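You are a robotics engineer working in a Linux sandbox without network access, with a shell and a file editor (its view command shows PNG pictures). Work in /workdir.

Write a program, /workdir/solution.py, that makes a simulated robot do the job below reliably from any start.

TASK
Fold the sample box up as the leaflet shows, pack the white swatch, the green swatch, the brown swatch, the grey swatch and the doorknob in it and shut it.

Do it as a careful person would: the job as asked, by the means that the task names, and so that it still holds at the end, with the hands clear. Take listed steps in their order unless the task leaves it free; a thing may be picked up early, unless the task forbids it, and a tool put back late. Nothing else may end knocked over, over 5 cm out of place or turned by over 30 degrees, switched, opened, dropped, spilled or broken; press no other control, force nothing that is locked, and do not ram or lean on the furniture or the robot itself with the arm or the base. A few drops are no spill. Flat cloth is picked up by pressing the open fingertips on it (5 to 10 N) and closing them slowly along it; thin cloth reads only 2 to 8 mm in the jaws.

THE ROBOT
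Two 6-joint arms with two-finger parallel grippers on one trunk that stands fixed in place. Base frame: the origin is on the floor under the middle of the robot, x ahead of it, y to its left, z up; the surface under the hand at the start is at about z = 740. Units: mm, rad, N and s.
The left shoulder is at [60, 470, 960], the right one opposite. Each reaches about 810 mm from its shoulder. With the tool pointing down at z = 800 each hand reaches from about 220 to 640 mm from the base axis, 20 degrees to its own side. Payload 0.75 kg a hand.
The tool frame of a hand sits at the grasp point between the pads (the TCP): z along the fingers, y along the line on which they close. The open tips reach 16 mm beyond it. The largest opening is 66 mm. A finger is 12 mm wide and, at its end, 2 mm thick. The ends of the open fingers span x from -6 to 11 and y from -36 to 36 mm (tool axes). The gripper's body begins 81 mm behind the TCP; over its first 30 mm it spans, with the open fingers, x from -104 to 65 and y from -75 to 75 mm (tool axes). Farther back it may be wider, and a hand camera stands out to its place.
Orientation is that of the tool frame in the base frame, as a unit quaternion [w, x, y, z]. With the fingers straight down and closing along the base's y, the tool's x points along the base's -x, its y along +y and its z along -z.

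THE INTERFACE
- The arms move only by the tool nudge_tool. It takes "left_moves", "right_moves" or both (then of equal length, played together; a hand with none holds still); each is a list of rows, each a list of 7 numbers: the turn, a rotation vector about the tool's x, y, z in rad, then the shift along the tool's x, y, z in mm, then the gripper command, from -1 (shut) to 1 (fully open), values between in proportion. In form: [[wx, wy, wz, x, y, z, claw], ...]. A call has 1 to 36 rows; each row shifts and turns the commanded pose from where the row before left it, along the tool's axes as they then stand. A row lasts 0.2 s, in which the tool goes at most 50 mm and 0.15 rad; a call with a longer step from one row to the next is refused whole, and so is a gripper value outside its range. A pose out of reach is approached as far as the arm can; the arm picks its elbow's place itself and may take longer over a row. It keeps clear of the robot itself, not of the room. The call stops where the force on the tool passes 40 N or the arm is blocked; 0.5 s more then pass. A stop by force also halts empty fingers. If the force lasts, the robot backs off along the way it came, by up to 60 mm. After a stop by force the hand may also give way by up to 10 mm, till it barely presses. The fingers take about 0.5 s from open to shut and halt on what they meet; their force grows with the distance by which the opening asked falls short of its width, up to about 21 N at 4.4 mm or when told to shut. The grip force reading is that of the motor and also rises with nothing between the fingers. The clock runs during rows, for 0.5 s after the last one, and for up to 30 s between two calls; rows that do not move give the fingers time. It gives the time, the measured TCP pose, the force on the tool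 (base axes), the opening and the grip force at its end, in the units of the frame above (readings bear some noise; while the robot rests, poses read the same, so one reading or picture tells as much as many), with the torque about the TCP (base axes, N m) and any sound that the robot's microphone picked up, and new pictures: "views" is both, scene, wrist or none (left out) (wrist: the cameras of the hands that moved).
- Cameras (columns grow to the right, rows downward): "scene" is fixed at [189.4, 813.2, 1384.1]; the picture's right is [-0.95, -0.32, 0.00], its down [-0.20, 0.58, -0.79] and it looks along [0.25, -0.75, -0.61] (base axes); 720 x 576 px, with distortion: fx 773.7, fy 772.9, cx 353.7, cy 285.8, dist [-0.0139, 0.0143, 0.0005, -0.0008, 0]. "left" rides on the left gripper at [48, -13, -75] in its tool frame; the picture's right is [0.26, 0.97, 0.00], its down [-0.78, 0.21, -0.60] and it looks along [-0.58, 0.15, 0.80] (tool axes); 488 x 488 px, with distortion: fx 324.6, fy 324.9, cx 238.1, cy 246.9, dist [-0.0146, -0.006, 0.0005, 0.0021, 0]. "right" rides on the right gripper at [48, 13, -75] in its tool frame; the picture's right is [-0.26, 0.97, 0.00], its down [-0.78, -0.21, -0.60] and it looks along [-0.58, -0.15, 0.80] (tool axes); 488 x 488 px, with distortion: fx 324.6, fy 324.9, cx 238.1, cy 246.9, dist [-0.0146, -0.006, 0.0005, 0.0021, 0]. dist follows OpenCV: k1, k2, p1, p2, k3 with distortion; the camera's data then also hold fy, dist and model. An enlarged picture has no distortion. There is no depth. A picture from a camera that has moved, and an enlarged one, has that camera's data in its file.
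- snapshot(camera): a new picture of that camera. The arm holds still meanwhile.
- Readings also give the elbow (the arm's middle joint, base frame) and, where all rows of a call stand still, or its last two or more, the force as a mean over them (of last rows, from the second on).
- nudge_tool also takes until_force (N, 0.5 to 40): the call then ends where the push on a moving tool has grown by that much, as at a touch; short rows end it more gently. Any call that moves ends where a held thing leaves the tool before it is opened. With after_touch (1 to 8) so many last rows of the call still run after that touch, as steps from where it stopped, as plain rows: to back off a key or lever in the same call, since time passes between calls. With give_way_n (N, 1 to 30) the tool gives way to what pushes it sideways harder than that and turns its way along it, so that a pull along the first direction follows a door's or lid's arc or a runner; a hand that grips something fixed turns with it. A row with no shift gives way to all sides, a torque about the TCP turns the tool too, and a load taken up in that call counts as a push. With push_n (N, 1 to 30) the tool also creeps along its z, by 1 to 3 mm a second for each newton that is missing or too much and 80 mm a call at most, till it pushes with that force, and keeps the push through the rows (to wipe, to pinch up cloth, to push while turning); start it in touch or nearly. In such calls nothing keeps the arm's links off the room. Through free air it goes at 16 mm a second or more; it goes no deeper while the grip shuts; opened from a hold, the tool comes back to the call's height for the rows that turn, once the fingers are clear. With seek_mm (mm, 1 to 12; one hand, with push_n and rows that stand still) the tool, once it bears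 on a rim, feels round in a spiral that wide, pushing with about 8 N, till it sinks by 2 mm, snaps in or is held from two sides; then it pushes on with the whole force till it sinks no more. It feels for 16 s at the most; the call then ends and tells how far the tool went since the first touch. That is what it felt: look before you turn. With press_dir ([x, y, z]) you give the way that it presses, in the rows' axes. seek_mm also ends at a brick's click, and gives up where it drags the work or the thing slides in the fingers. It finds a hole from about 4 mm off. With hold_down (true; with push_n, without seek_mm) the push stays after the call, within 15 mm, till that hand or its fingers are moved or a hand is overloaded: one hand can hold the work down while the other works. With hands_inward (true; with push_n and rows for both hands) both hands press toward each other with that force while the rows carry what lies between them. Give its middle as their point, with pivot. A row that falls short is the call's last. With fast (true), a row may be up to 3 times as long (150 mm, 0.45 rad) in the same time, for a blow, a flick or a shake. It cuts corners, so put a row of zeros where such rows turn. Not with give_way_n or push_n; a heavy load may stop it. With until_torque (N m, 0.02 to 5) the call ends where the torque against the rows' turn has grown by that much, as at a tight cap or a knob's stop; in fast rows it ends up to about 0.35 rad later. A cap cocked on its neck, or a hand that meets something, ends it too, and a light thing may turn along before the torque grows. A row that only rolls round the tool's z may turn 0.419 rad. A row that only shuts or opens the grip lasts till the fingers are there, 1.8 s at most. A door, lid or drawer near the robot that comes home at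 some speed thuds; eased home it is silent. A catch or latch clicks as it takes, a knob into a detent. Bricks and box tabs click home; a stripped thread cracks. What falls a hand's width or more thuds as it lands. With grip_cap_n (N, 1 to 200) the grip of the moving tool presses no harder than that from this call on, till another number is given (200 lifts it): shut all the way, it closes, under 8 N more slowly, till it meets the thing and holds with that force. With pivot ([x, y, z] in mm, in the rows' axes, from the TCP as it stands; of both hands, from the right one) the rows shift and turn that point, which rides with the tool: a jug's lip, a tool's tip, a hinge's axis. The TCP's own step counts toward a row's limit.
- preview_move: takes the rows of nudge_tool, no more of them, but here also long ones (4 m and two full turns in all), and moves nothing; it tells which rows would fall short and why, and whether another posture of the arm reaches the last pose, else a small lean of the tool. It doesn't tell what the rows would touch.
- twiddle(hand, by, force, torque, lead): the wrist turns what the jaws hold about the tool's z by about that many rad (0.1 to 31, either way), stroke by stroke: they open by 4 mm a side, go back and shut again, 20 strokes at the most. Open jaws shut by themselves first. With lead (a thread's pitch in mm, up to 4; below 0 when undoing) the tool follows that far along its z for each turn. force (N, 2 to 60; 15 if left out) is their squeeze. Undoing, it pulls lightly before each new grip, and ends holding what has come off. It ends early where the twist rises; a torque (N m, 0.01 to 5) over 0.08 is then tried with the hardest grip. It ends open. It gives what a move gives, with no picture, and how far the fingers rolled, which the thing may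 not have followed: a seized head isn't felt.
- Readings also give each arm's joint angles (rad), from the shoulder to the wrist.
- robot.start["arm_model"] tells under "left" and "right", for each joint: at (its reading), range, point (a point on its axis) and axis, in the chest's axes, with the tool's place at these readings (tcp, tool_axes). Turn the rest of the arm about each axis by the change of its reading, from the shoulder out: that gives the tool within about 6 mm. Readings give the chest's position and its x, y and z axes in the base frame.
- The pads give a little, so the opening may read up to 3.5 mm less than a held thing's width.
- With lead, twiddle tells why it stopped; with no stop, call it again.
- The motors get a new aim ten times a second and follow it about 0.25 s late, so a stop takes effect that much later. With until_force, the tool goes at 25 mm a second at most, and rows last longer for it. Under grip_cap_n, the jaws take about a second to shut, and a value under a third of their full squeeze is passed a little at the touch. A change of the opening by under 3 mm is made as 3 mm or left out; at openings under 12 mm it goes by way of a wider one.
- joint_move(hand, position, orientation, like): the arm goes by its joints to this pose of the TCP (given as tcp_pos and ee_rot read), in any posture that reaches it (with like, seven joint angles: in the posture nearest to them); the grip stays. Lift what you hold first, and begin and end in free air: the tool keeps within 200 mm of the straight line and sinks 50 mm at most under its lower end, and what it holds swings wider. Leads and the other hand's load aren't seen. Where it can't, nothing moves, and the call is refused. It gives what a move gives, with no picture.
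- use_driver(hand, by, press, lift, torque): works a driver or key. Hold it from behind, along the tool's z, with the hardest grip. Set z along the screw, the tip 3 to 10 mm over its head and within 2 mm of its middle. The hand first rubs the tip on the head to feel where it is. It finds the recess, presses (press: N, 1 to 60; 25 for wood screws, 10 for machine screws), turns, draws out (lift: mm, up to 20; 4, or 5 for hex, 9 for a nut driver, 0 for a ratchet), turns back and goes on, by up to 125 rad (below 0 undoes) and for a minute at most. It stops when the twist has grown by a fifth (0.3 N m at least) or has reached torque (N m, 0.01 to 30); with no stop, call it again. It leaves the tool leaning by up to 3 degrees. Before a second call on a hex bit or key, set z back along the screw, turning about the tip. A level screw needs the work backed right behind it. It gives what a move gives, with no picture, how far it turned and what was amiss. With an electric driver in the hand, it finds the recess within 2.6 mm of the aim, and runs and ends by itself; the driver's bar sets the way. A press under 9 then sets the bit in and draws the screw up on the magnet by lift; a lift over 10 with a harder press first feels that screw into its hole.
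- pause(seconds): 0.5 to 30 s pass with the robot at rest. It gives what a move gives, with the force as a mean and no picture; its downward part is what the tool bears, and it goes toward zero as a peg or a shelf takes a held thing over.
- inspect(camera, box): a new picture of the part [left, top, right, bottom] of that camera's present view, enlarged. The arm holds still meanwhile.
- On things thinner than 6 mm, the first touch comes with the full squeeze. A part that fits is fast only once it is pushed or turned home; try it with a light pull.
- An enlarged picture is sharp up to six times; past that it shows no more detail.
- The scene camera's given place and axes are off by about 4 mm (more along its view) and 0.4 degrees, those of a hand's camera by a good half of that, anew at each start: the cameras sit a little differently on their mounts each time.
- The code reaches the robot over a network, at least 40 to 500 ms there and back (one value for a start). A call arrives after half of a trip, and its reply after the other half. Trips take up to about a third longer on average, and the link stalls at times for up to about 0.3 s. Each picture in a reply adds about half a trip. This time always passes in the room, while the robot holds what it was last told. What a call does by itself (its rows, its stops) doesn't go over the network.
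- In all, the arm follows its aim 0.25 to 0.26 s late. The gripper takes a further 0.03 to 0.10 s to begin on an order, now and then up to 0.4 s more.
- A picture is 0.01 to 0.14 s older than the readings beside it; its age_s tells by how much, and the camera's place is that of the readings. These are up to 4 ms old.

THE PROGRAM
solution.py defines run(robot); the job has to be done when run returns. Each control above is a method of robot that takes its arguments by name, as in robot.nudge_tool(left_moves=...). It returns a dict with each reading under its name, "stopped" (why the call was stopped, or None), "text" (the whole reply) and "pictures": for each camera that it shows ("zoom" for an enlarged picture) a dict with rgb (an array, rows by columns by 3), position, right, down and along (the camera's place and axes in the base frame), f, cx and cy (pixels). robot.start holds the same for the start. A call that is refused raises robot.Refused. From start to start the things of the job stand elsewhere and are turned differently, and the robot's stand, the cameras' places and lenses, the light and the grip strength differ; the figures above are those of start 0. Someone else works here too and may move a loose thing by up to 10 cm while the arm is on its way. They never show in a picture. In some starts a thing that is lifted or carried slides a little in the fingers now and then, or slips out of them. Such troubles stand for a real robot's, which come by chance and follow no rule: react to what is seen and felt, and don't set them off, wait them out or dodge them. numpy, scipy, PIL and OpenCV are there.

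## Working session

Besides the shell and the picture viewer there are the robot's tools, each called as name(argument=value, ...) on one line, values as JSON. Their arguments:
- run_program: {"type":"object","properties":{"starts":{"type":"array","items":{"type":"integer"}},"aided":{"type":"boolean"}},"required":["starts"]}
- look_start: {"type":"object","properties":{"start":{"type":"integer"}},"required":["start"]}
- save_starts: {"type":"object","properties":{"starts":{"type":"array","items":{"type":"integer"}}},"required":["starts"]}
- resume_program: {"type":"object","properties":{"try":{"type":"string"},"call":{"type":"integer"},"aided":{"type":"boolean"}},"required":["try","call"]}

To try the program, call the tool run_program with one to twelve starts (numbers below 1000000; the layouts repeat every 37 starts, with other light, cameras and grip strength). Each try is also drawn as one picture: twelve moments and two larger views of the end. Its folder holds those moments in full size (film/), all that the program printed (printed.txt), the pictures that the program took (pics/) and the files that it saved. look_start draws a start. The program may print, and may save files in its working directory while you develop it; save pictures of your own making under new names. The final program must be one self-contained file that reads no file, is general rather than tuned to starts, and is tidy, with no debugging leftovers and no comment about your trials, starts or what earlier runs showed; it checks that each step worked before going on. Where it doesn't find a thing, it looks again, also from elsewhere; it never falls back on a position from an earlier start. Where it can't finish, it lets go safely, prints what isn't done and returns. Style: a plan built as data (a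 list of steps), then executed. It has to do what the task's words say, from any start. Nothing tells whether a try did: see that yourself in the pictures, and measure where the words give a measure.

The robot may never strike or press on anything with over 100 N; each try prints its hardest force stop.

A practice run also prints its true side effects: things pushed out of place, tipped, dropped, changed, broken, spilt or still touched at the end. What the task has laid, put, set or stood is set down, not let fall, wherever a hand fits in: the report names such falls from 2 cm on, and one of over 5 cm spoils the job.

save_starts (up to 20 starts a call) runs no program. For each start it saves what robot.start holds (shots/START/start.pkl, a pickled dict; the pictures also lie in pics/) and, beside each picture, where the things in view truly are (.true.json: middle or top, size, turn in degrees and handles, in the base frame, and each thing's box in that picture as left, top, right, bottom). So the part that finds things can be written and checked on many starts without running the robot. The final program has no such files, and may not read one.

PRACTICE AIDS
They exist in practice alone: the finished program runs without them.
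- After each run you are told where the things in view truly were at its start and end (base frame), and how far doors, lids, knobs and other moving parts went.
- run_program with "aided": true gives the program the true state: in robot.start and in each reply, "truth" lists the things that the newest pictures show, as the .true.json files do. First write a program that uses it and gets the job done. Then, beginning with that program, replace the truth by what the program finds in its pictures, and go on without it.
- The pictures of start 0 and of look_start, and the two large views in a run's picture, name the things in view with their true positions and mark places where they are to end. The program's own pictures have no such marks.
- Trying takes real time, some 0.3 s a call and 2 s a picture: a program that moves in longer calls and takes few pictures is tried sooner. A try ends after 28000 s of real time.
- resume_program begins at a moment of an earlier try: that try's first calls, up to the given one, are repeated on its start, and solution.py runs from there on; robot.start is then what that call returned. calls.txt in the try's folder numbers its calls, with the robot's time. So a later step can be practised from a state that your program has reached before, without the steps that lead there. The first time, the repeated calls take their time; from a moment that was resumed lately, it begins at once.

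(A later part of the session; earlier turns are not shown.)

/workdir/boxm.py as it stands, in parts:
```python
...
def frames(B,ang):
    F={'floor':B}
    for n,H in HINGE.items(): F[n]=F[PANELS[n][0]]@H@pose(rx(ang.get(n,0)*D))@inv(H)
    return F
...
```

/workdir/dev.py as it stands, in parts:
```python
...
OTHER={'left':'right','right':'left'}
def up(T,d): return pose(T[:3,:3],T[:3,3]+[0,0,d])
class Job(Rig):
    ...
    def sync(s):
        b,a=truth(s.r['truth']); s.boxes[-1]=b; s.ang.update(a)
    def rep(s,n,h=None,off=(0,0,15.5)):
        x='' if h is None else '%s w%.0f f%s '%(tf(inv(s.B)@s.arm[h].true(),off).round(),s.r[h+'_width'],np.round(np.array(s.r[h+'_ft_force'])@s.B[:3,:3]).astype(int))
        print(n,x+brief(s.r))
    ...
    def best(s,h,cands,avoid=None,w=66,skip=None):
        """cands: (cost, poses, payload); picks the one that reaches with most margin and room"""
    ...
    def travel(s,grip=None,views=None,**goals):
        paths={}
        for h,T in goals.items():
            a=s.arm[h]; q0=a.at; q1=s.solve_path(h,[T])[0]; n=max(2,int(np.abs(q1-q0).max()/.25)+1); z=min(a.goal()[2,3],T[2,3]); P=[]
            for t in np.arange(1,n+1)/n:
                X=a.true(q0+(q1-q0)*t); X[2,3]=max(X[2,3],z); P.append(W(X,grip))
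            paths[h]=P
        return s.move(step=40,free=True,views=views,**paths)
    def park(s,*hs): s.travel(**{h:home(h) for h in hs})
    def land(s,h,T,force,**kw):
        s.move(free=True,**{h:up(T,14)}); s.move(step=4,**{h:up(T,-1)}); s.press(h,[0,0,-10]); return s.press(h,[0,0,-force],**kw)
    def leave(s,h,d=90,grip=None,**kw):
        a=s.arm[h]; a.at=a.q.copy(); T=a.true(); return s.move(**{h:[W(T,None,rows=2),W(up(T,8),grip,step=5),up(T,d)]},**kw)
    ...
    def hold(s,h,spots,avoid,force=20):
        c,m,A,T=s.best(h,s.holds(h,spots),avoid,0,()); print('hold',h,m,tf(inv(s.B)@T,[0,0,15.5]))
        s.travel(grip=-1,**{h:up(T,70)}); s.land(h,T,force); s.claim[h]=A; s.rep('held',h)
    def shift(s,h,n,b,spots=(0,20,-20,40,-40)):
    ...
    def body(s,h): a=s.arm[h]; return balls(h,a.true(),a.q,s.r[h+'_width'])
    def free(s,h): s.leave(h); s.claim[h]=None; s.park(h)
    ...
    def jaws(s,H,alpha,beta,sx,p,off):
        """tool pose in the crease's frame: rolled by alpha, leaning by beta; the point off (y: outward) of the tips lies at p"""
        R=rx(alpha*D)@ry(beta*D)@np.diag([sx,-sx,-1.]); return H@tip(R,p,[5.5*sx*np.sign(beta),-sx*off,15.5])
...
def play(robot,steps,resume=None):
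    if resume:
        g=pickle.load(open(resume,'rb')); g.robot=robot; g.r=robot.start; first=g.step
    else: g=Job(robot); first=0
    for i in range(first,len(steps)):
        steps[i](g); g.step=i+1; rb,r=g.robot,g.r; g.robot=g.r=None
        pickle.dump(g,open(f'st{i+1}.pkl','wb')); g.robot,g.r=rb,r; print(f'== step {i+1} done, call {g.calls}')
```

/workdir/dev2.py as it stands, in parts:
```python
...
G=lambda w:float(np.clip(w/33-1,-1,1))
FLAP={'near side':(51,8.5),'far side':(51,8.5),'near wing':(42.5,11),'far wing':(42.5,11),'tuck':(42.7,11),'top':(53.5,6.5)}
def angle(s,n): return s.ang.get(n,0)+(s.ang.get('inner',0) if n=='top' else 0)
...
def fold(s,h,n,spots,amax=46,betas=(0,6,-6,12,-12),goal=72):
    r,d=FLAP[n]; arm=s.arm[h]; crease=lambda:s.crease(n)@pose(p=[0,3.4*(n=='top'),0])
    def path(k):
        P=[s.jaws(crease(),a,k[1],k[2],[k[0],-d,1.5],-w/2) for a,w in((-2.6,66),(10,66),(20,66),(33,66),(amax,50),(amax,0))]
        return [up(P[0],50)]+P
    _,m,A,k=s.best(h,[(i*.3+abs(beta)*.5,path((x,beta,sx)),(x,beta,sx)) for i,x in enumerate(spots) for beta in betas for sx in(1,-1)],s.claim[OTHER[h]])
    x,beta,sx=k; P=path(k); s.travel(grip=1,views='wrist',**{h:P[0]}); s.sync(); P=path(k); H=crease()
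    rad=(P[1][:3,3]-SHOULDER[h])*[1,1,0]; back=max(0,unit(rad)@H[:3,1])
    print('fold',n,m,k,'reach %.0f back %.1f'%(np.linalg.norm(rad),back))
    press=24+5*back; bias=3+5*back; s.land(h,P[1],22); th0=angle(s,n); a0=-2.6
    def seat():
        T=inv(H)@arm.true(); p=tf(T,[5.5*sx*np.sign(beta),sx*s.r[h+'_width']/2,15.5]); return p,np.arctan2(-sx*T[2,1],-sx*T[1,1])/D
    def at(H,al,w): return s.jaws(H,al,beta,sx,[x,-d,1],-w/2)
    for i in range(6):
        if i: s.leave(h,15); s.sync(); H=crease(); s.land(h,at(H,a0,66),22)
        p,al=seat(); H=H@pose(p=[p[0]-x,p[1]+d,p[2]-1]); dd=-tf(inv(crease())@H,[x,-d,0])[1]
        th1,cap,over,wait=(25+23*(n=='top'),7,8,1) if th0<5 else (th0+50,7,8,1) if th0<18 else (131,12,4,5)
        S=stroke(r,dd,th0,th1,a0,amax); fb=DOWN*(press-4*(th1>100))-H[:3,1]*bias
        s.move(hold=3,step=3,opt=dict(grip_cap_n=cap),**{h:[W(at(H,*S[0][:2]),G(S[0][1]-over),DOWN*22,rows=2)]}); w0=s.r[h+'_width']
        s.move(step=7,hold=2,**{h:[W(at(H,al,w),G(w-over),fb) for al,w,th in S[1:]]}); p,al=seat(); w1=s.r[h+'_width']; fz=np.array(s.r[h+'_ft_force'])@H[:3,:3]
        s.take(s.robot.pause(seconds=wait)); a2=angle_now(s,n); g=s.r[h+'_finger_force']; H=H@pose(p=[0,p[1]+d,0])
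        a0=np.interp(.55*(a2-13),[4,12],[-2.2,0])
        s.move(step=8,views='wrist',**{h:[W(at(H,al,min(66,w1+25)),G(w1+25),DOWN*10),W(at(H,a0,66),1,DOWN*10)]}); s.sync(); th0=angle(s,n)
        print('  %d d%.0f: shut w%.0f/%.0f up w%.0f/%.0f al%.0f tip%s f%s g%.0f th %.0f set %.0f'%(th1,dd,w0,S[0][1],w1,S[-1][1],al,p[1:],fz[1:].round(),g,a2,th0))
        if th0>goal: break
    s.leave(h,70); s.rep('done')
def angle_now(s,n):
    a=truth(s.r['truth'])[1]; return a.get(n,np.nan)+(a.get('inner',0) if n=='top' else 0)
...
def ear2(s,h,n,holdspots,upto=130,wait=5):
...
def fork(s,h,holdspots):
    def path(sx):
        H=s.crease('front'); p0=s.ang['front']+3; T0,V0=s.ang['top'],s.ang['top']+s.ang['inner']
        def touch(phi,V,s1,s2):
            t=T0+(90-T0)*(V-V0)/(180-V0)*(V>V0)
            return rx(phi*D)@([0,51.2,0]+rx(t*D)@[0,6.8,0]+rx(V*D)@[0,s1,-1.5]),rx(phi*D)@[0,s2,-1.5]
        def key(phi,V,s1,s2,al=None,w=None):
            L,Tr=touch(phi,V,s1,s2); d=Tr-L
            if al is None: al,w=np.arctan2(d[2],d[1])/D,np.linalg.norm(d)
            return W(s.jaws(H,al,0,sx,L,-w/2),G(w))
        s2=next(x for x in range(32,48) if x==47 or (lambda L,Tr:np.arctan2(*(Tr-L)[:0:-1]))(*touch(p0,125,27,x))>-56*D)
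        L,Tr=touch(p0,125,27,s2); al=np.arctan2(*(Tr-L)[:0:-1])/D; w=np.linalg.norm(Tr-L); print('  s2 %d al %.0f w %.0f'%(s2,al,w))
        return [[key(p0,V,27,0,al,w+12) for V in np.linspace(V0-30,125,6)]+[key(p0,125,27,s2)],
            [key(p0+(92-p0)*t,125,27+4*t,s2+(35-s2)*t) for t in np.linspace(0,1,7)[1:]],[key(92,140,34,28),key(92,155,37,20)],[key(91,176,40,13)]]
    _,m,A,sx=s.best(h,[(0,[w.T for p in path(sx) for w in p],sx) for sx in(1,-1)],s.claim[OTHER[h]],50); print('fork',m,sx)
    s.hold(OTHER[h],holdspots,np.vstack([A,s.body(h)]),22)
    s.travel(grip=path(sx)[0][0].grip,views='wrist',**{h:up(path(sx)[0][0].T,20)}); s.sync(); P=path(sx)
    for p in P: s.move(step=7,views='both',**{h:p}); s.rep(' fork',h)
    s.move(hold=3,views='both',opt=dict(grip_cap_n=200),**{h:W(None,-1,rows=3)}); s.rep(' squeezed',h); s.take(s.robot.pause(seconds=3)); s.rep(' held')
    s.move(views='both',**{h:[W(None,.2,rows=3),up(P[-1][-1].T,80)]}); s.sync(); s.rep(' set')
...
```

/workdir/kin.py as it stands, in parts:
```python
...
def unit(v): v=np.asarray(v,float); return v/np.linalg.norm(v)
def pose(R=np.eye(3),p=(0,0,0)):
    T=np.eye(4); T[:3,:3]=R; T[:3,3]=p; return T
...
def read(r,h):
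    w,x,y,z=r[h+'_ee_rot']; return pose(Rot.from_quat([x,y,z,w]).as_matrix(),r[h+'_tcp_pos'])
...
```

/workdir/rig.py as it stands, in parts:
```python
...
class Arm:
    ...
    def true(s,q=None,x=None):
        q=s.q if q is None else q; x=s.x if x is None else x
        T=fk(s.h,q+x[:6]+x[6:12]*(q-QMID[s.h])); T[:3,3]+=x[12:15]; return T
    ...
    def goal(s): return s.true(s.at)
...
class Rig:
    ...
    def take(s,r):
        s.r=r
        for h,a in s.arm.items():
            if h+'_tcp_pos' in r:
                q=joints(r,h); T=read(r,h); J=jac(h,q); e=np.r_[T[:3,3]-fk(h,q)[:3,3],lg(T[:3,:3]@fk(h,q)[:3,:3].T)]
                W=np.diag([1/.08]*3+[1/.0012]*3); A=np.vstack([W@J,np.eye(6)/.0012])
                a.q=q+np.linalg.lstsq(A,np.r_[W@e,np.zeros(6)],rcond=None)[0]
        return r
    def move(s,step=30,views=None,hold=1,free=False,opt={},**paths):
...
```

```bash
cd /workdir && cat runs/029_start0/solution.py | head -5
cat > dev3.py <<'E'
from dev2 import *
RAD={'near side':51,'far side':51,'near wing':42.5,'far wing':42.5,'tuck':42.7,'top':56.9}
def profile(n,th):
    """outer face of the flap in the crease's frame: root and end (y, z)"""
    if n=='top': o=rx(th/2*D)@[0,6.8,0]; r=50.1
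    else: o=np.zeros(3); r=RAD[n]
    return (o+rx(th*D)@[0,0,-1.5])[1:],(o+rx(th*D)@[0,r,-1.5])[1:]
def stroke2(n,d,th0,th1,a0,amax):
    rel=lambda p,al:(rx(-al*D)@[0,p[0]+d,p[1]-1.5])[1:]
    h=max(0,rel(profile(n,th0)[1],a0)[1]); out=[]
    for th in np.linspace(th0,th1,max(2,int((th1-th0)/6)+1)):
        A,E=profile(n,th); e=rel(E,0); al=np.clip(np.arctan2(e[1],e[0])/D-np.arcsin(min(1,h/np.hypot(*e)))/D,a0,amax)
        if th0>45: al=max(al,a0+(amax-a0)*min(1,(th-th0)/35))
        a,e=rel(A,al),rel(E,al); w=e[0]-e[1]*np.tan(5*D)
        if a[1]<0<e[1]: w=max(w,a[0]+(e[0]-a[0])*-a[1]/(e[1]-a[1]))
        out.append((al,w,th))
    return out
def crease(s,h,n,spots,top,goal,amax=45,betas=(0,6,-6,12,-12)):
    arm=s.arm[h]; H0=lambda:s.crease(n)
    def depth(th): return min(66-profile(n,th)[1][0]-(4.5 if n=='top' else 6.5 if th<20 else 4),11+40*(th>5),.8*RAD[n])
    def path(k,d):
        P=[s.jaws(H0(),a,k[1],k[2],[k[0],-d,1.5],-w/2) for a,w in((-2.6,66),(10,66),(20,66),(33,66),(amax,50),(amax,0))]
        return [up(P[0],50)]+P
    _,m,A,k=s.best(h,[(i*.3+abs(beta)*.5,path((x,beta,sx),9),(x,beta,sx)) for i,x in enumerate(spots) for beta in betas for sx in(1,-1)],s.claim[OTHER[h]])
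    x,beta,sx=k; P=path(k,depth(angle(s,n))); s.travel(grip=1,views='wrist',**{h:P[0]}); s.sync()
    rad=(P[1][:3,3]-SHOULDER[h])*[1,1,0]; back=max(0,unit(rad)@H0()[:3,1])
    print('crease',n,m,k,'reach %.0f back %.1f'%(np.linalg.norm(rad),back))
    press=24+5*back; bias=3+5*back
    def seat():
        T=inv(H)@arm.true(); p=tf(T,[5.5*sx*np.sign(beta),sx*s.r[h+'_width']/2,15.5]); return p,np.arctan2(-sx*T[2,1],-sx*T[1,1])/D
    def at(H,al,w): return s.jaws(H,al,beta,sx,[x,-d,1],-w/2)
    for i in range(7):
        th0=angle(s,n); H=H0(); d=depth(th0); a0=np.interp(th0,[1,4,12,40],[-2.6,-2.2,0,3])
        s.land(h,at(H,a0,66),22)
        p,al=seat(); H=H@pose(p=[p[0]-x,p[1]+d,p[2]-1]); dd=-p[1]
        th1,cap,over,wait=(25+23*(n=='top'),7,8,1) if th0<5 else (th0+50,7,8,1) if th0<18 else (120,12,4,1) if th0<50 else (top,200,0,5)
        S=stroke2(n,dd,th0,th1,a0,amax); F=lambda th:DOWN*(press-4*(th1>100))-H[:3,1]*bias if th0<50 else DOWN*np.interp(th,[90,150],[17,22])
        s.move(hold=3,step=3,opt=dict(grip_cap_n=cap),**{h:[W(at(H,*S[0][:2]),G(S[0][1]-over),DOWN*20,rows=2)]}); w0=s.r[h+'_width']
        s.move(step=7,hold=2,**{h:[W(at(H,al,w),G(w-over),F(th)) for al,w,th in S[1:]]}); p,al=seat(); w1=s.r[h+'_width']; fz=np.array(s.r[h+'_ft_force'])@H[:3,:3]
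        s.take(s.robot.pause(seconds=wait)); a2=angle_now(s,n); g=s.r[h+'_finger_force']; H=H@pose(p=[0,p[1]+d,0]); b0=s.boxes[-1][:2]
        s.move(step=8,**{h:[W(at(H,al,min(66,w1+25)),G(w1+25),DOWN*10),W(at(H,3,66),1,DOWN*10)]}); s.leave(h,15,views='wrist'); s.sync(); th0=angle(s,n)
        print('  %d d%.0f: shut w%.0f/%.0f up w%.0f/%.0f al%.0f tip%s f%s g%.0f th %.0f set %.0f'%(th1,dd,w0,S[0][1],w1,S[-1][1],al,p[1:],fz[1:].round(),g,a2,th0),s.boxes[-1][:2]-b0,s.ang.get('top') if n=='top' else '')
        if th0>=goal: break
    s.move(**{h:up(arm.goal(),65)}); s.rep('done')
def roll2(s,h,holdspots,zt=28):
    def path(sx):
        H=s.crease('front'); f=lambda y,z:H[:3,:3]@[0,y,z]
        def key(y,z,al,w,F=(0,0)): return W(s.jaws(H,al,0,sx,[0,y,z],w/2),G(w),f(*F))
        def arc(V,s1,z,F):
            L=rx(90*D)@([0,51.2,0]+rx(V/2*D)@[0,6.8,0]+rx(V*D)@[0,s1,-1.5]); d=np.array([0,1.5,z])-L
            return key(1.5,z,min(0,np.arctan2(d[2],d[1])/D),np.linalg.norm(d),F)
        return [[key(68,60,-45,66),key(68,8,-45,66),key(68,-.5,-45,66,(0,-5))],[key(45,-.5,-45,66,(-5,-4))],[key(28,10,-45,66,(-5,0))],[key(12,22,-45,62,(-5,1))],[key(1.5,zt,-42,56,(-7,0))],
                [arc(105,33,zt,(-6,-3))],[arc(120,33,zt,(-4,-6))],[arc(135,34,25,(-2,-7))],[arc(150,36,22,(0,-6))],[arc(165,38,18,(0,-4))],[arc(178,40,14,(0,-2))]]
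    _,m,A,sx=s.best(h,[(0,[w.T for p in path(sx) for w in p],sx) for sx in(1,-1)],s.claim[OTHER[h]],50); print('roll',m,sx)
    s.hold(OTHER[h],holdspots,np.vstack([A,s.body(h)]),22)
    s.travel(grip=1,views='wrist',**{h:up(path(sx)[0][0].T,20)}); s.sync(); P=path(sx)
    for p in P: s.move(step=7,views='both',opt=dict(grip_cap_n=200),**{h:p}); s.rep(' roll %s'%tf(inv(s.B)@p[-1].T,[0,0,15.5]).round(),h)
    s.move(hold=3,views='both',**{h:W(None,-1,rows=3)}); s.rep(' squeezed',h); s.take(s.robot.pause(seconds=3)); s.rep(' held')
    s.move(views='both',**{h:[W(None,.2,rows=3),up(P[-1][-1].T,80)]}); s.sync(); s.rep(' set')
E
cat > solution.py <<'E'
import sys; sys.path.insert(0,'/workdir')
from dev3 import *
LID=[(0,-200),(0,-230)]; FL=[(0,115),(0,170)]
def run(robot):
    play(robot,[0]*3+[
      lambda g:(ear2(g,'left','near front ear',LID),g.park('left'),g.free('right')),
      lambda g:(ear2(g,'right','near back ear',FL),g.park('right'),g.free('left')),
      lambda g:(g.shift('left','near side',np.array([395,70,10*D])),crease(g,'left','far side',[-50,-70],137,78)),
      lambda g:(ear2(g,'left','far front ear',LID),g.park('left'),g.free('right')),
      lambda g:(g.shift('left','near side',np.array([400,10,-15*D])),g.park('left'),ear2(g,'right','far back ear',FL),g.park('right'),g.free('left')),
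      lambda g:(g.shift('left','near side',np.array([410,40,0])),crease(g,'left','top',[0,-15,15],160,88)),
      lambda g:(g.shift('left','near side',np.array([400,75,0]))),
      lambda g:roll2(g,'left',[(0,-30),(0,-45)]),
      ],'/workdir/runs/025_start0/st3.pkl')
E
```

```text
import sys; sys.path.insert(0,'/workdir')
from dev2 import *
LID=[(0,-200),(0,-230),(0,-170)]; FL=[(0,115),(0,70),(0,40)]
def run(robot):
    play(robot,[0]*3+[
```

resume_program(try="025_start0", call=40, aided=true)

```text
start 0: the program crashed; ended at 501 s after 153 calls; force stops 1, the hardest at 40 N; side effects: sample box front is still touched; picture: runs/037_start0/film.png
truly, at the start (base frame, mm): sample box middle [403.0, 48.0, 741.0], turned 162.0 degrees; white swatch middle [587.0, 275.0, 749.0], turned 50.0 degrees; sample box inside top [402.0, 47.0, 743.0], turned 162.0 degrees; green swatch middle [374.0, 354.0, 749.0], turned -99.0 degrees; brown swatch middle [550.0, 411.0, 749.0], turned 48.0 degrees; grey swatch middle [320.0, -428.0, 749.0], turned -66.0 degrees; doorknob middle [465.0, -490.0, 751.0], turned -36.0 degrees; sample box back wall middle [367.0, -63.0, 741.0], turned to -0.0 degrees (shut 90.0, open 0.0); sample box right front ear middle [313.0, 200.0, 741.0], turned to -0.0 degrees (shut 90.0, open 0.0); sample box lid middle [333.0, -170.0, 741.0], turned to 0.0 degrees (shut 90.0, open 0.0); sample box right side middle [277.0, 89.0, 741.0], turned to 0.0 degrees (shut 90.0, open 0.0); sample box right back ear middle [241.0, -23.0, 741.0], turned to 0.0 degrees (shut 90.0, open 0.0); sample box right lid wing middle [216.0, -136.0, 741.0], turned to 0.0 degrees (shut 90.0, open 0.0); sample box front wall middle [439.0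, 160.0, 741.0], turned to -0.0 degrees (shut 90.0, open 0.0); sample box wall top middle [447.0, 187.0, 741.0], turned to -0.0 degrees (shut 90.0, open 0.0); sample box inner wall middle [456.0, 214.0, 741.0], turned to -0.0 degrees (shut 90.0, open 0.0)
truly, at the end (base frame, mm): sample box middle [413.0, 24.0, 742.0], turned -180.0 degrees; white swatch middle [587.0, 275.0, 749.0], turned 50.0 degrees; green swatch middle [374.0, 354.0, 749.0], turned -99.0 degrees; brown swatch middle [550.0, 411.0, 749.0], turned 48.0 degrees; grey swatch middle [320.0, -428.0, 749.0], turned -66.0 degrees; doorknob middle [465.0, -490.0, 751.0], turned -36.0 degrees; sample box wall top middle [412.0, 169.0, 744.0], turned to 57.5 degrees (shut 90.0, open 0.0); sample box inner wall middle [412.0, 182.0, 769.0], turned to 4.3 degrees (shut 90.0, open 0.0); sample box front wall middle [413.0, 141.0, 741.0], turned to -0.0 degrees (shut 90.0, open 0.0); sample box right front ear middle [328.0, 119.0, 773.0], turned to 75.2 degrees (shut 90.0, open 0.0); sample box left front ear middle [496.0, 120.0, 772.0], turned to 75.0 degrees (shut 90.0, open 0.0); sample box right side middle [301.0, 24.0, 767.0], turned to 77.3 degrees (shut 90.0, open 0.0); sample box left side middle [524.0, 24.0, 767.0], turned to 79.0 degrees (shut 90.0, open 0.0); sample box right back ear middle [328.0, -72.0, 772.0], turned to 74.8 degrees (shut 90.0, open 0.0); sample box left back ear middle [498.0, -72.0, 772.0], turned to 73.8 degrees (shut 90.0, open 0.0); sample box back wall middle [413.0, -93.0, 742.0], turned to -0.0 degrees (shut 90.0, open 0.0)
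truly, parts that move: sample box back wall turns from 90 (shut) to 0 (open) degrees: -0 at the start, -0.7 to 0.3 on the way, -0 at the end; sample box right front ear turns from 90 (shut) to 0 (open) degrees: -0 at the start, -0.1 to 130.1 on the way, 75.2 at the end; sample box lid turns from 90 (shut) to 0 (open) degrees: 0 at the start, 0 to 0.4 on the way, 0.1 at the end; sample box right side turns from 90 (shut) to 0 (open) degrees: 0 at the start, 0 to 90.3 on the way, 77.3 at the end; sample box right back ear turns from 90 (shut) to 0 (open) degrees: 0 at the start, -0.7 to 129.7 on the way, 74.8 at the end; sample box right lid wing turns from 90 (shut) to 0 (open) degrees: 0 at the start, 0 to 0.1 on the way, 0.1 at the end; sample box front wall turns from 90 (shut) to 0 (open) degrees: -0 at the start, -0.1 to 0.5 on the way, -0 at the end; sample box wall top turns from 90 (shut) to 0 (open) degrees: -0 at the start, -0.1 to 106.8 on the way, 57.5 at the end
-1 fFE=75 fBE=74
shifted box[410, 38, 742] y-1 t0 nS=77 nFE=75 nBE=75 fFE=75 fBE=74
crease top (6, -8, 60, 99) (-15, 0, 1) reach 425 back 0.0
  48 d3: shut w59/60 up w56/58 al40 tip[-4.7  1.3] f[12. 27.] g6 th 47 set 11 [ 0. -1.] 12.0
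  60 d5: shut w60/61 up w56/57 al43 tip[-5.4  1.4] f[14. 27.] g6 th 61 set 21 [0. 0.] 21.2
STOP stopped in row 25 (left hand): the force on the tool passed its limit at 40 N (the reading
  120 d7: shut w58/60 up w44/21 al46 tip[-7.8  5. ] f[-3.  3.] g11 th 77 set 32 [  2. -10.] 29.0
  120 d10: shut w57/59 up w17/23 al45 tip[-10.3   1.7] f[14. 19.] g0 th 120 set 62 [ 1. -3.] 57.5
Traceback (most recent call last):
  File "solution.py", line 5, in run
    play(robot,[0]*3+[
    ~~~~^^^^^^^^^^^^^^
  File "/workdir/dev.py", line 152, in play
    steps[i](g); g.step=i+1; rb,r=g.robot,g.r; g.robot=g.r=None
    ~~~~~~~~^^^
  File "solution.py", line 11, in <lambda>
    lambda g:(g.shift('left','near side',np.array([410,40,0])),crease(g,'left','top',[0,-15,15],160,88)),
                                                               ~~~~~~^^^^^^^^^^^^^^^^^^^^^^^^^^^^^^^^^^
  File "/workdir/dev3.py", line 39, in crease
    s.move(step=7,hold=2,**{h:[W(at(H,al,w),G(w-over),F(th)) for al,w,th in S[1:]]}); p,al=seat(); w1=s.r[h+'_width']; fz=np.array(s.r[h+'_ft_force'])@H[:3,:3]
    ~~~~~~^^^^^^^^^^^^^^^^^^^^^^^^^^^^^^^^^^^^^^^^^^^^^^^^^^^^^^^^^^^^^^^^^^^^^^^^^^
  File "/workdir/rig.py", line 80, in move
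    for w in seq[h]+seq[h][-1:]*hold: q=a.motor(w.T,q); rows[h].append((q,w.grip,w.force))
                                        ~~~~~~~^^^^^^^
  File "/workdir/rig.py", line 44, in motor
    if (q<QMIN+.01).any() or (q>QMAX-.01).any(): raise ValueError(f'{s.h} joint limit {(q/D).round()}')
                                                 ^^^^^^^^^^^^^^^^^^^^^^^^^^^^^^^^^^^^^^^^^^^^^^^^^^^^^^
ValueError: left joint limit [-54.  70.  40.  25. 108. 126.]
```

```bash
cd /workdir && grep -v "pinched\|turned\|^held\|^hold" runs/037_start0/printed.txt | cut -c1-170 | head -60
```

```text
ear near front ear (33, 45, 60, 99) -1
 set box[419, 52, 742] y-1 t0 nFE=76 nS=79
== step 4 done, call 55
ear near back ear (18, 45, 60, 99) -1
 set box[419, 52, 742] y-1 t0 nBE=75 nFE=76 nS=79
== step 5 done, call 69
shift (30, 22, 60, 99)
moved [-128.  -23.   25.] w2 f[-2  9  1] box[397, 69, 742] y9 t0 nS=79 nBE=75 nFE=76
shifted box[397, 69, 742] y9 t0 nS=79 nBE=75 nFE=76
crease far side (14, -8, 60, 99) (-70, 0, -1) reach 552 back 0.7
  25 d10: shut w61/61 up w59/60 al18 tip[-8.8  2.6] f[11. 21.] g6 th 25 set 8 [-1.  0.] 
  57 d9: shut w60/60 up w52/55 al42 tip[-7.7  2.7] f[ 3. 27.] g6 th 58 set 28 [0. 0.] 
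  120 d17: shut w61/62 up w15/23 al44 tip[-15.3   1.8] f[ 3. 24.] g0 th 124 set 68 [-2. -1.] 
  137 d42: shut w60/61 up w28/29 al45 tip[-38.7   2. ] f[-1. 18.] g0 th 134 set 79 [0. 0.] 
done box[394, 68, 742] y9 t0 fFE=-1 fS=79 nFE=76 fBE=-1 nS=79
== step 6 done, call 112
ear far front ear (24, 45, 60, 99) 1
 set box[394, 69, 742] y9 t0 fFE=75 fS=79 nBE=75
== step 7 done, call 126
shift (30, 19, 60, 99)
moved [-113.  -32.   26.] w2 f[ 1 -7 -4] box[400, 11, 742] y-14 t0 nS=78 nBE=75 nFE=75 fS=79
shifted box[400, 11, 742] y-14 t0 nS=78 nBE=75 nFE=75 fS=79
ear far back ear (12, 45, 60, 99) 1
 set box[399, 11, 742] y-15 t0 fBE=74 nFE=75 fFE=75 fS=79 nS=78
== step 8 done, call 146
shift (32, 23, 60, 99)
moved [-105.    3.   26.] w2 f[-6  7  2] box[410, 38, 743] y-1 t1 nS=77 nBE=75 nFE=75 B=-1 fFE=75 fBE=74
shifted box[410, 38, 742] y-1 t0 nS=77 nFE=75 nBE=75 fFE=75 fBE=74
crease top (6, -8, 60, 99) (-15, 0, 1) reach 425 back 0.0
  48 d3: shut w59/60 up w56/58 al40 tip[-4.7  1.3] f[12. 27.] g6 th 47 set 11 [ 0. -1.] 12.0
  60 d5: shut w60/61 up w56/57 al43 tip[-5.4  1.4] f[14. 27.] g6 th 61 set 21 [0. 0.] 21.2
STOP stopped in row 25 (left hand): the force on the tool passed its limit at 40 N (the reading
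  120 d7: shut w58/60 up w44/21 al46 tip[-7.8  5. ] f[-3.  3.] g11 th 77 set 32 [  2. -10.] 29.0
  120 d10: shut w57/59 up w17/23 al45 tip[-10.3   1.7] f[14. 19.] g0 th 120 set 62 [ 1. -3.] 57.5
Traceback (most recent call last):
  File "solution.py", line 5, in run
    play(robot,[0]*3+[
    ~~~~^^^^^^^^^^^^^^
  File "/workdir/dev.py", line 152, in play
    steps[i](g); g.step=i+1; rb,r=g.robot,g.r; g.robot=g.r=None
    ~~~~~~~~^^^
  File "solution.py", line 11, in <lambda>
    lambda g:(g.shift('left','near side',np.array([410,40,0])),crease(g,'left','top',[0,-15,15],160,88)),
                                                               ~~~~~~^^^^^^^^^^^^^^^^^^^^^^^^^^^^^^^^^^
  File "/workdir/dev3.py", line 39, in crease
    s.move(step=7,hold=2,**{h:[W(at(H,al,w),G(w-over),F(th)) for al,w,th in S[1:]]}); p,al=seat(); w1=s.r[h+'_width']; fz=np.array(s.r[h+'_ft_force'])@H[:3,:3]
    ~~~~~~^^^^^^^^^^^^^^^^^^^^^^^^^^^^^^^^^^^^^^^^^^^^^^^^^^^^^^^^^^^^^^^^^^^^^^^^^^
  File "/workdir/rig.py", line 80, in move
    for w in seq[h]+seq[h][-1:]*hold: q=a.motor(w.T,q); rows[h].append((q,w.grip,w.force))
```

```bash
cd /workdir && python3 - <<'E'
s=open('dev3.py').read()
s=s.replace("(25+23*(n=='top'),7,8,1) if th0<5 else (th0+50,7,8,1) if th0<18 else","(25+23*(n=='top'),7,8,3) if th0<5 else (th0+50,7,8,3) if th0<26 else")
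s+='''
def lift(s,h,holdspots,phi=78):
    def path(sx):
        P=[]
        for t in np.linspace(0,1,8):
            a=dict(s.ang); a['front']=s.ang['front']+(phi-s.ang['front'])*t; a['top']-=10*t
            E=frames(s.B,a)['inner']@HINGE['inner']; P.append(tip(aim(-E[:3,1],E[:3,0]*sx),tf(E,[0,26,0])))
        return P
    _,m,A,sx=s.best(h,[(0,[path(sx)[0]@pose(p=[0,0,-45])]+path(sx),sx) for sx in(1,-1)],s.claim[OTHER[h]],30); print('front lift',m,sx)
    s.hold(OTHER[h],holdspots,np.vstack([A,s.body(h)]),22)
    s.travel(grip=.3,views='wrist',**{h:path(sx)[0]@pose(p=[0,0,-45])}); s.sync(); P=path(sx)
    s.move(step=15,free=True,**{h:P[0]}); s.move(hold=2,opt=dict(grip_cap_n=200),**{h:W(None,-1,rows=3)}); s.rep(' pinched',h)
    s.move(step=10,**{h:P[1:]}); s.rep(' turned',h); s.take(s.robot.pause(seconds=5))
    s.move(step=12,views='wrist',**{h:[P[-2],P[-3],P[-4],W(None,.3,rows=3),W(P[-4]@pose(p=[0,0,-45]),step=25),up(P[-4]@pose(p=[0,0,-45]),30)]}); s.sync(); s.rep(' set')
def roll3(s,h,zt=36):
    def path(sx):
        H=s.crease('front'); f=lambda y,z:H[:3,:3]@[0,y,z]
        def key(y,z,al,w,F=(0,0)): return W(s.jaws(H,al,0,sx,[0,y,z],w/2),G(w),f(*F))
        def arc(F,V,s1,s2,f):
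            T=min(88,V-15); L=rx(F*D)@([0,51.2,0]+rx(T*D)@[0,6.8,0]+rx(V*D)@[0,s1,-1.5]); Tr=rx(F*D)@[0,s2,-1.5]; d=Tr-L
            return key(*Tr[1:],min(0,np.arctan2(d[2],d[1])/D),np.linalg.norm(d),f)
        p=rx(s.ang['front']*D)@[0,zt,-6]
        return [[key(p[1]+45,p[2]+32,-55,66),key(*p[1:],-55,66)],[key(*(rx(62*D)@[0,zt,-1.5])[1:],-55,66,(-3,2))],[key(*(rx(80*D)@[0,zt,-1.5])[1:],-55,66,(-4,1))],
                [arc(84,85,30,zt,(-5,-1))],[arc(88,100,32,zt-2,(-5,-4))],[arc(90,115,33,30,(-4,-6))],[arc(90,130,34,26,(-3,-8))],[arc(90,145,35,22,(-1,-8))],[arc(90,160,37,18,(0,-6))],[arc(90,178,40,14,(0,-2))]]
    _,m,A,sx=s.best(h,[(0,[w.T for p in path(sx) for w in p],sx) for sx in(1,-1)],s.claim[OTHER[h]],50); print('roll',m,sx)
    s.travel(grip=1,views='wrist',**{h:up(path(sx)[0][0].T,20)}); s.sync(); P=path(sx)
    for p in P: s.move(step=7,views='both',opt=dict(grip_cap_n=200),**{h:p}); s.rep(' roll %s'%tf(inv(s.B)@p[-1].T,[0,0,15.5]).round(),h)
    s.move(hold=3,views='both',**{h:W(None,-1,rows=3)}); s.rep(' squeezed',h); s.take(s.robot.pause(seconds=3)); s.rep(' held')
    s.move(views='both',**{h:[W(None,.2,rows=3),up(P[-1][-1].T,80)]}); s.sync(); s.rep(' set')
'''
open('dev3.py','w').write(s)
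E
cat > solution.py <<'E'
import sys; sys.path.insert(0,'/workdir')
from dev3 import *
def run(robot):
    play(robot,[0]*8+[
      lambda g:(g.shift('left','near side',np.array([400,80,0])),crease(g,'left','top',[0,-15,15],160,55)),
      lambda g:lift(g,'left',[(0,-60),(0,-75)]),
      lambda g:roll3(g,'left'),
      ],'/workdir/runs/037_start0/st8.pkl')
E
```

```text
(no output)
```

resume_program(try="037_start0", call=146, aided=true)

```text
start 0: the program crashed; ended at 553 s after 62 calls; force stops 0; side effects: sample box is still touched; sample box front is still touched; sample box roll is still touched; sample box inner is still touched; picture: runs/038_start0/film.png
truly, at the start (base frame, mm): sample box middle [403.0, 48.0, 741.0], turned 162.0 degrees; white swatch middle [587.0, 275.0, 749.0], turned 50.0 degrees; sample box inside top [402.0, 47.0, 743.0], turned 162.0 degrees; green swatch middle [374.0, 354.0, 749.0], turned -99.0 degrees; brown swatch middle [550.0, 411.0, 749.0], turned 48.0 degrees; grey swatch middle [320.0, -428.0, 749.0], turned -66.0 degrees; doorknob middle [465.0, -490.0, 751.0], turned -36.0 degrees; sample box back wall middle [367.0, -63.0, 741.0], turned to -0.0 degrees (shut 90.0, open 0.0); sample box right front ear middle [313.0, 200.0, 741.0], turned to -0.0 degrees (shut 90.0, open 0.0); sample box lid middle [333.0, -170.0, 741.0], turned to 0.0 degrees (shut 90.0, open 0.0); sample box right side middle [277.0, 89.0, 741.0], turned to 0.0 degrees (shut 90.0, open 0.0); sample box right back ear middle [241.0, -23.0, 741.0], turned to 0.0 degrees (shut 90.0, open 0.0); sample box right lid wing middle [216.0, -136.0, 741.0], turned to 0.0 degrees (shut 90.0, open 0.0); sample box front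 wall middle [439.0, 160.0, 741.0], turned to -0.0 degrees (shut 90.0, open 0.0); sample box wall top middle [447.0, 187.0, 741.0], turned to -0.0 degrees (shut 90.0, open 0.0); sample box inner wall middle [456.0, 214.0, 741.0], turned to -0.0 degrees (shut 90.0, open 0.0)
truly, at the end (base frame, mm): sample box middle [407.0, 74.0, 741.0], turned 179.0 degrees; white swatch middle [587.0, 275.0, 749.0], turned 50.0 degrees; sample box inside top [407.0, 73.0, 743.0], turned 179.0 degrees; green swatch middle [374.0, 354.0, 749.0], turned -99.0 degrees; brown swatch middle [550.0, 411.0, 749.0], turned 48.0 degrees; grey swatch middle [320.0, -428.0, 749.0], turned -66.0 degrees; sample box inner wall middle [408.0, 131.0, 800.0], turned to 17.3 degrees (shut 90.0, open 0.0); sample box wall top middle [409.0, 159.0, 794.0], turned to 57.6 degrees (shut 90.0, open 0.0); sample box back wall middle [404.0, -43.0, 741.0], turned to 0.0 degrees (shut 90.0, open 0.0); sample box front wall middle [409.0, 164.0, 767.0], turned to 94.2 degrees (shut 90.0, open 0.0); sample box left back ear middle [488.0, -24.0, 772.0], turned to 74.1 degrees (shut 90.0, open 0.0); sample box right back ear middle [320.0, -19.0, 772.0], turned to 75.1 degrees (shut 90.0, open 0.0); sample box left front ear middle [494.0, 147.0, 771.0], turned to 117.5 degrees (shut 90.0, open 0.0); sample box right front ear middle [323.0, 151.0, 771.0], turned to 117.8 degrees (shut 90.0, open 0.0); sample box left side middle [518.0, 72.0, 767.0], turned to 79.4 degrees (shut 90.0, open 0.0); sample box right side middle [295.0, 77.0, 767.0], turned to 79.5 degrees (shut 90.0, open 0.0)
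truly, parts that move: sample box back wall turns from 90 (shut) to 0 (open) degrees: -0 at the start, -0.7 to 1.2 on the way, 0 at the end; sample box right front ear turns from 90 (shut) to 0 (open) degrees: -0 at the start, -0.1 to 130.1 on the way, 117.8 at the end; sample box lid turns from 90 (shut) to 0 (open) degrees: 0 at the start, -0.1 to 0.4 on the way, -0 at the end; sample box right side turns from 90 (shut) to 0 (open) degrees: 0 at the start, 0 to 90.3 on the way, 79.5 at the end; sample box right back ear turns from 90 (shut) to 0 (open) degrees: 0 at the start, -0.7 to 129.7 on the way, 75.1 at the end; sample box right lid wing turns from 90 (shut) to 0 (open) degrees: 0 at the start, 0 to 0.1 on the way, 0.1 at the end; sample box front wall turns from 90 (shut) to 0 (open) degrees: -0 at the start, -0 to 94.3 on the way, 94.2 at the end; sample box wall top turns from 90 (shut) to 0 (open) degrees: -0 at the start, -0.1 to 111.1 on the way, 57.6 at the end
2  7  4] box[407, 74, 741] y-1 t0 T=55 F=83 fBE=74 nBE=75 nFE=93 fS=73 nS=74
 roll [-0. 79. 50.] [ 7. 74. 63.] w43 f[-1  5  4] box[407, 74, 741] y-1 t0 T=54 F=90 fBE=74 nBE=75 fFE=104 nFE=104 fS=74
 roll [ 0. 74. 43.] [ 8. 66. 58.] w42 f[-4  8 17] box[407, 74, 741] y-1 t0 I=4 T=61 F=94 fBE=74 nBE=75 fFE=116 nFE=116 fS=78
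Traceback (most recent call last):
  File "solution.py", line 4, in run
    play(robot,[0]*8+[
    ~~~~^^^^^^^^^^^^^^
  File "/workdir/dev.py", line 152, in play
    steps[i](g); g.step=i+1; rb,r=g.robot,g.r; g.robot=g.r=None
    ~~~~~~~~^^^
  File "solution.py", line 7, in <lambda>
    lambda g:roll3(g,'left'),
             ~~~~~^^^^^^^^^^
  File "/workdir/dev3.py", line 86, in roll3
    for p in P: s.move(step=7,views='both',opt=dict(grip_cap_n=200),**{h:p}); s.rep(' roll %s'%tf(inv(s.B)@p[-1].T,[0,0,15.5]).round(),h)
                ~~~~~~^^^^^^^^^^^^^^^^^^^^^^^^^^^^^^^^^^^^^^^^^^^^^^^^^^^^^^
  File "/workdir/rig.py", line 99, in move
    if np.linalg.norm((s.arm[h].goal()-s.arm[h].true())[:3,3])>20: raise RuntimeError('short: '+r['text'][:600])
                                                                   ^^^^^^^^^^^^^^^^^^^^^^^^^^^^^^^^^^^^^^^^^^^^^
RuntimeError: short: clock: 552.6
left_tcp_pos: [410.2, 146.3, 813.9]
left_ee_rot: [0.007, 0.009, 0.991, -0.131]
left_ft_force: [-10.5, 12.8, 25.4]
left_moment: [-0.56, 0.13, -0.08]
left_width: 41.6
left_finger_force: 5.1
left_joint angles: [0.663, 0.531, 0.0, 1.693, 0.288, 0.768, 0.452]
left_elbow: [220.1, 345.2, 1189.1]
right_tcp_pos: [401.4, -10.3, 754.5]
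right_ee_rot: [-0.302, 0.782, 0.524, 0.153]
right_ft_force: [-0.3, -1.2, 21.4]
right_moment: [0.13, 0.13, 0.08]
right_width: 0.0
right_finger_force: 14.3
right_joint angles: [0.75, 0.862, 0.0, 1.449, 1.019, 0.649, 1.925]
right_elbow: [255.0, -288.0, 1109.9]
le
```

```bash
cd /workdir && cut -c1-170 runs/038_start0/printed.txt | head -24; python3 - <<'E'
import cv2,numpy as np,glob
ims=[]
for f in sorted(glob.glob('runs/038_start0/pics/*_scene.png'))[-4:]:
    m=cv2.imread(f)[220:420,220:470]; m=cv2.resize(m,None,fx=1.6,fy=1.6,interpolation=cv2.INTER_CUBIC); w=cv2.resize(cv2.imread(f.replace('scene','left')),(400,400),interpolation=cv2.INTER_AREA); ims.append(np.vstack([m,w[:300]]))
cv2.imwrite('/tmp/a.png',np.hstack(ims))
E
```

```text
shift (33, 18, 60, 99)
pinched [-112.   -0.   24.] w2 f[-1  1  4] box[400, 12, 742] y-14 t0 nS=78 nBE=75 nFE=75 fBE=74 fFE=75
moved [-125.   38.   26.] w2 f[ 5 -8 -4] box[400, 80, 743] y0 t1 nS=78 nBE=75 nFE=75 fBE=74 fFE=75
shifted box[399, 80, 742] y0 t0 nS=78 nBE=75 nFE=75 fFE=75 fBE=74
crease top (14, -8, 60, 99) (-15, 0, 1) reach 391 back 0.0
  48 d4: shut w60/61 up w57/59 al39 tip[-4.5  1.3] f[11. 26.] g6 th 47 set 12 [1. 0.] 13.0
  61 d4: shut w59/60 up w55/56 al44 tip[-5.7  1.6] f[12. 28.] g6 th 62 set 23 [ 0. -1.] 23.2
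  72 d8: shut w58/60 up w52/54 al42 tip[-8.1  1.4] f[11. 27.] g6 th 73 set 33 [ 1. -1.] 32.1
  120 d12: shut w58/61 up w18/25 al44 tip[-11.1   1.2] f[10. 20.] g0 th 121 set 61 [ 1. -1.] 60.1
done box[402, 77, 742] y0 t0 I=1 T=60 nFE=75 fFE=75 nS=78 fS=79 fBE=74
== step 9 done, call 189
front lift (15, 44, 60, 99) -1
hold right (21, 25, 33, 24) [  0.  -75.    6.7]
held [  2. -75.   7.] w0 f[ 0  1 19] box[402, 78, 741] y0 t0 I=1 fBE=74 T=60 nFE=75 fFE=75 fS=79
 pinched [ -1. 160.  29.] w2 f[0 0 2] box[402, 78, 741] y0 t0 I=1 T=60 fBE=74 nFE=75 fFE=75 fS=79
 turned [ 1. 89. 75.] w2 f[-10  16   2] box[403, 77, 743] y0 t1 I=0 B=1 T=65 F=65 fBE=74 nFE=81 fFE=82 fS=75
 set box[403, 77, 741] y0 t0 fBE=74 T=58 fS=75 nS=74 F=36 nFE=76
== step 10 done, call 201
roll (30, 31, 85, 99) -1
 roll [  0. 105.  45.] [  6. 119.  44.] w66 f[-11  16  10] box[405, 75, 741] y-1 t0 T=58 F=22 fBE=74 nBE=75 fFE=75 nFE=76 fS=75
 roll [ 0. 91. 60.] [ 8. 94. 72.] w66 f[-6  8  5] box[407, 74, 741] y-1 t0 T=58 F=66 fBE=74 nBE=75 nFE=81 fS=73 nS=74
 roll [ 0. 80. 64.] [ 8. 80. 77.] w65 f[-2  7  4] box[407, 74, 741] y-1 t0 T=55 F=83 fBE=74 nBE=75 nFE=93 fS=73 nS=74
 roll [-0. 79. 50.] [ 7. 74. 63.] w43 f[-1  5  4] box[407, 74, 741] y-1 t0 T=54 F=90 fBE=74 nBE=75 fFE=104 nFE=104 fS=74
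 roll [ 0. 74. 43.] [ 8. 66. 58.] w42 f[-4  8 17] box[407, 74, 741] y-1 t0 I=4 T=61 F=94 fBE=74 nBE=75 fFE=116 nFE=116 fS=78
```

View /tmp/a.png

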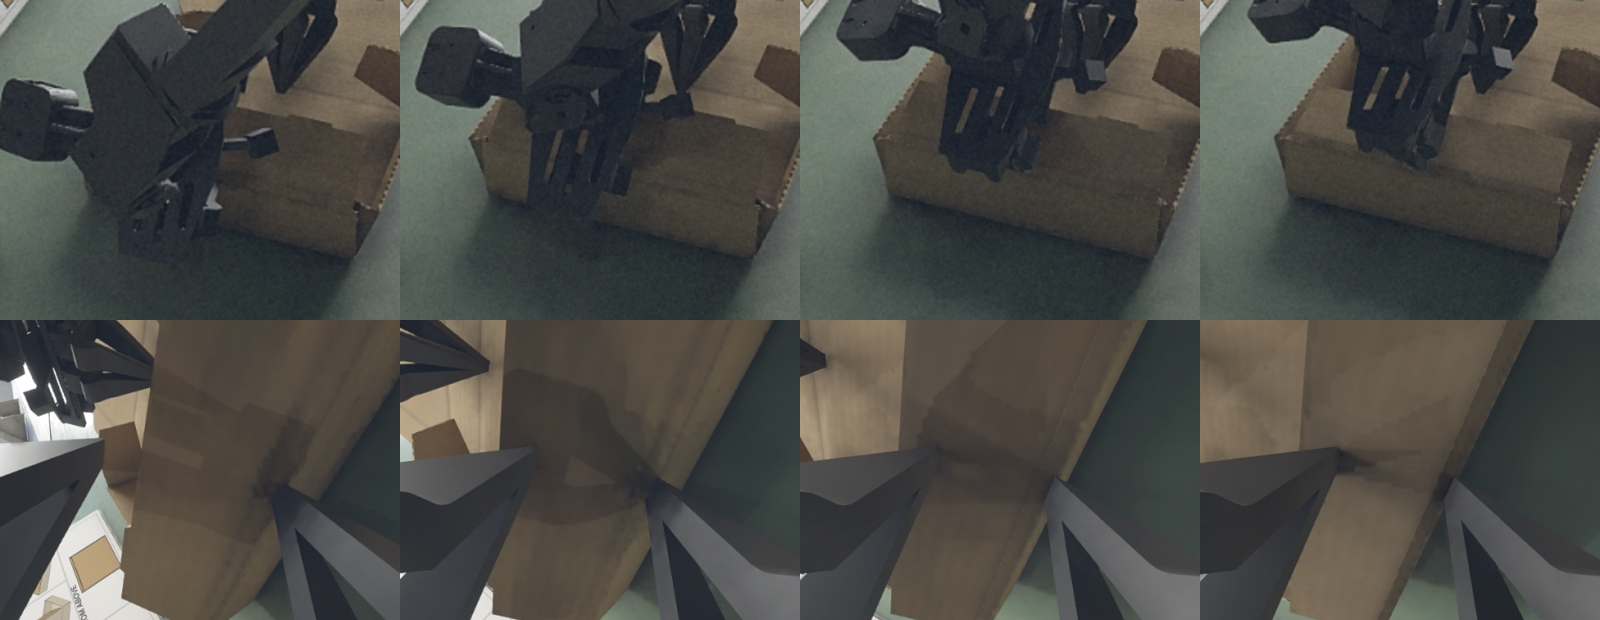

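```bash
cd /workdir
cat >> dev3.py <<'E'
def brace_w(n,d,th,al):
    y,z=(rx(-al*D)@[0,profile(n,th)[1][0]+d,profile(n,th)[1][1]-1.5])[1:]; return y-z*np.tan(5*D)
def brace(s,h,n,avoid,spots,th=89,d=35):
    arm=s.arm[h]
    def path(k):
        P=[s.jaws(s.crease(n),k[3],k[1],k[2],[k[0],-d,1.5],-w/2) for w in (66,brace_w(n,d,90,k[3]))]
        return [up(P[0],70)]+P
    _,m,A,k=s.best(h,[(i*.3+abs(beta)*.1+al*.1,path((x,beta,sx,al)),(x,beta,sx,al)) for i,x in enumerate(spots) for beta in (0,10,-10,20,-20,30,-30) for sx in(1,-1) for al in (6,15,25)],avoid,60,(n,))
    print('brace',n,m,k); x,beta,sx,al=k; s.claim[h]=A
    s.travel(grip=1,views='wrist',**{h:path(k)[0]}); s.sync(); H=s.crease(n); s.land(h,path(k)[1],20)
    p=tf(inv(H)@arm.true(),[5.5*sx*np.sign(beta),sx*33,15.5]); s.braced=(H@pose(p=[p[0]-x,p[1]+d,p[2]-1]),k,d,-p[1],n); tighten(s,h,th)
def tighten(s,h,th):
    H,(x,beta,sx,al),d,dd,n=s.braced; w=brace_w(n,dd,th,al)
    s.move(step=3,views='wrist',opt=dict(grip_cap_n=200),**{h:W(s.jaws(H,al,beta,sx,[x,-d,1],-w/2),G(w+1.5),DOWN*20)}); s.rep(' braced w%.0f'%w,h)
def unbrace(s,h):
    H,(x,beta,sx,al),d,dd,n=s.braced
    s.move(step=5,**{h:W(s.jaws(H,al,beta,sx,[x,-d,1],-33),1,DOWN*12)}); s.leave(h,80); s.claim[h]=None
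def fork_path(s,sx,x=0,zt=32):
    H=s.crease('front'); f=lambda y,z:H[:3,:3]@[0,y,z]
    def key(y,z,al,w,F=(0,0)): return W(s.jaws(H,al,0,sx,[x,y,z],w/2),G(w),f(*F))
    def arc(F,V,s1,s2,f):
        T=min(88,V-8); L=rx(F*D)@([0,51.2,0]+rx(T*D)@[0,6.8,0]+rx(V*D)@[0,s1,-1.5]); Tr=rx(F*D)@[0,s2,-1.5]; d=Tr-L
        return key(*Tr[1:],min(0,np.arctan2(d[2],d[1])/D),np.linalg.norm(d),f)
    p=rx(s.ang['front']*D)@[0,40,-17]; p[2]=max(p[2],6)
    return [[key(p[1]+35,p[2]+45,-52,66),key(p[1]+35,p[2]+15,-52,66),key(*p[1:],-52,66)],[key(*(rx(62*D)@[0,zt,-1.5])[1:],-55,66,(-3,1)),key(*(rx(80*D)@[0,zt,-1.5])[1:],-55,66,(-4,0))],
            [arc(88,60,30,zt,(-6,0))],[arc(90,68,30,zt,(-6,-12))],
            [arc(90,95,32,zt-2,(-5,-6))],[arc(90,115,33,28,(-4,-8))],[arc(90,130,34,26,(-3,-9))],[arc(90,145,35,22,(-1,-9))],[arc(90,160,37,18,(0,-7))],[arc(90,178,40,14,(0,-2))]]
def lift_path(s,sx,x=0,phi=72):
    P=[]
    for t in np.linspace(0,1,8):
        a=dict(s.ang); a['front']=s.ang['front']+(phi-s.ang['front'])*t; a['top']-=5*t
        E=frames(s.B,a)['inner']@HINGE['inner']; P.append(tip(aim(-E[:3,1],E[:3,0]*sx),tf(E,[x,26,0])))
    return [P[0]@pose(p=[0,0,-45])]+P
def front1(s,h='left'):
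    _,m,A,k=s.best(h,[(0,lift_path(s,sx,x),(sx,x)) for sx in(1,-1) for x in (-30,)],None,30); print('lift',m,k)
    brace(s,OTHER[h],'far side',np.vstack([A,s.body(h)]),(20,35,0))
    s.travel(grip=.3,views='wrist',**{h:lift_path(s,*k)[0]}); s.sync(); P=lift_path(s,*k)[1:]
    s.move(step=15,free=True,**{h:P[0]}); s.move(hold=2,opt=dict(grip_cap_n=200),**{h:W(None,-1,rows=3)}); s.rep(' pinched',h)
    s.move(step=10,**{h:P[1:]}); s.rep(' turned',h); s.take(s.robot.pause(seconds=5))
    s.move(step=12,views='wrist',**{h:[P[-2],P[-3],P[-4],W(None,.3,rows=3),W(P[-4]@pose(p=[0,0,-45]),step=25),up(P[-4]@pose(p=[0,0,-45]),30)]}); s.sync(); s.rep(' set')
def front2(s,h='left'):
    _,m,A,sx=s.best(h,[(0,[w.T for p in fork_path(s,sx) for w in p],sx) for sx in(1,-1)],s.claim[OTHER[h]],50); print('fork',m,sx); s.claim[h]=A
    s.travel(grip=1,views='wrist',**{h:up(fork_path(s,sx)[0][0].T,20)}); s.sync(); s.P=fork_path(s,sx)
    for p in s.P[:4]: s.move(step=7,views='both',opt=dict(grip_cap_n=200),**{h:p}); s.rep(' fork %s'%tf(inv(s.B)@p[-1].T,[0,0,15.5]).round(),h)
    tighten(s,OTHER[h],92)
def front3(s,h='left'):
    unbrace(s,OTHER[h]); s.rep(' alone',h); brace(s,OTHER[h],'near side',s.claim[h],(-20,-35,0),92); s.rep(' both',h)
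def front4(s,h='left'):
    for p in s.P[4:]: s.move(step=7,views='both',**{h:p}); s.rep(' fork %s'%tf(inv(s.B)@p[-1].T,[0,0,15.5]).round(),h)
    s.move(hold=3,views='both',**{h:W(None,-1,rows=3)}); s.rep(' squeezed',h); s.take(s.robot.pause(seconds=3)); s.rep(' held')
def front5(s,h='left'):
    s.move(views='both',**{h:[W(None,.2,rows=3),up(s.P[-1][-1].T,80)]}); s.sync(); s.rep(' set')
E
cat > solution.py <<'E'
import sys; sys.path.insert(0,'/workdir')
from dev3 import *
def run(robot):
    play(robot,[0]*9+[front1,front2,front3,front4,front5],'/workdir/runs/038_start0/st9.pkl')
E
```

```text
(no output)
```

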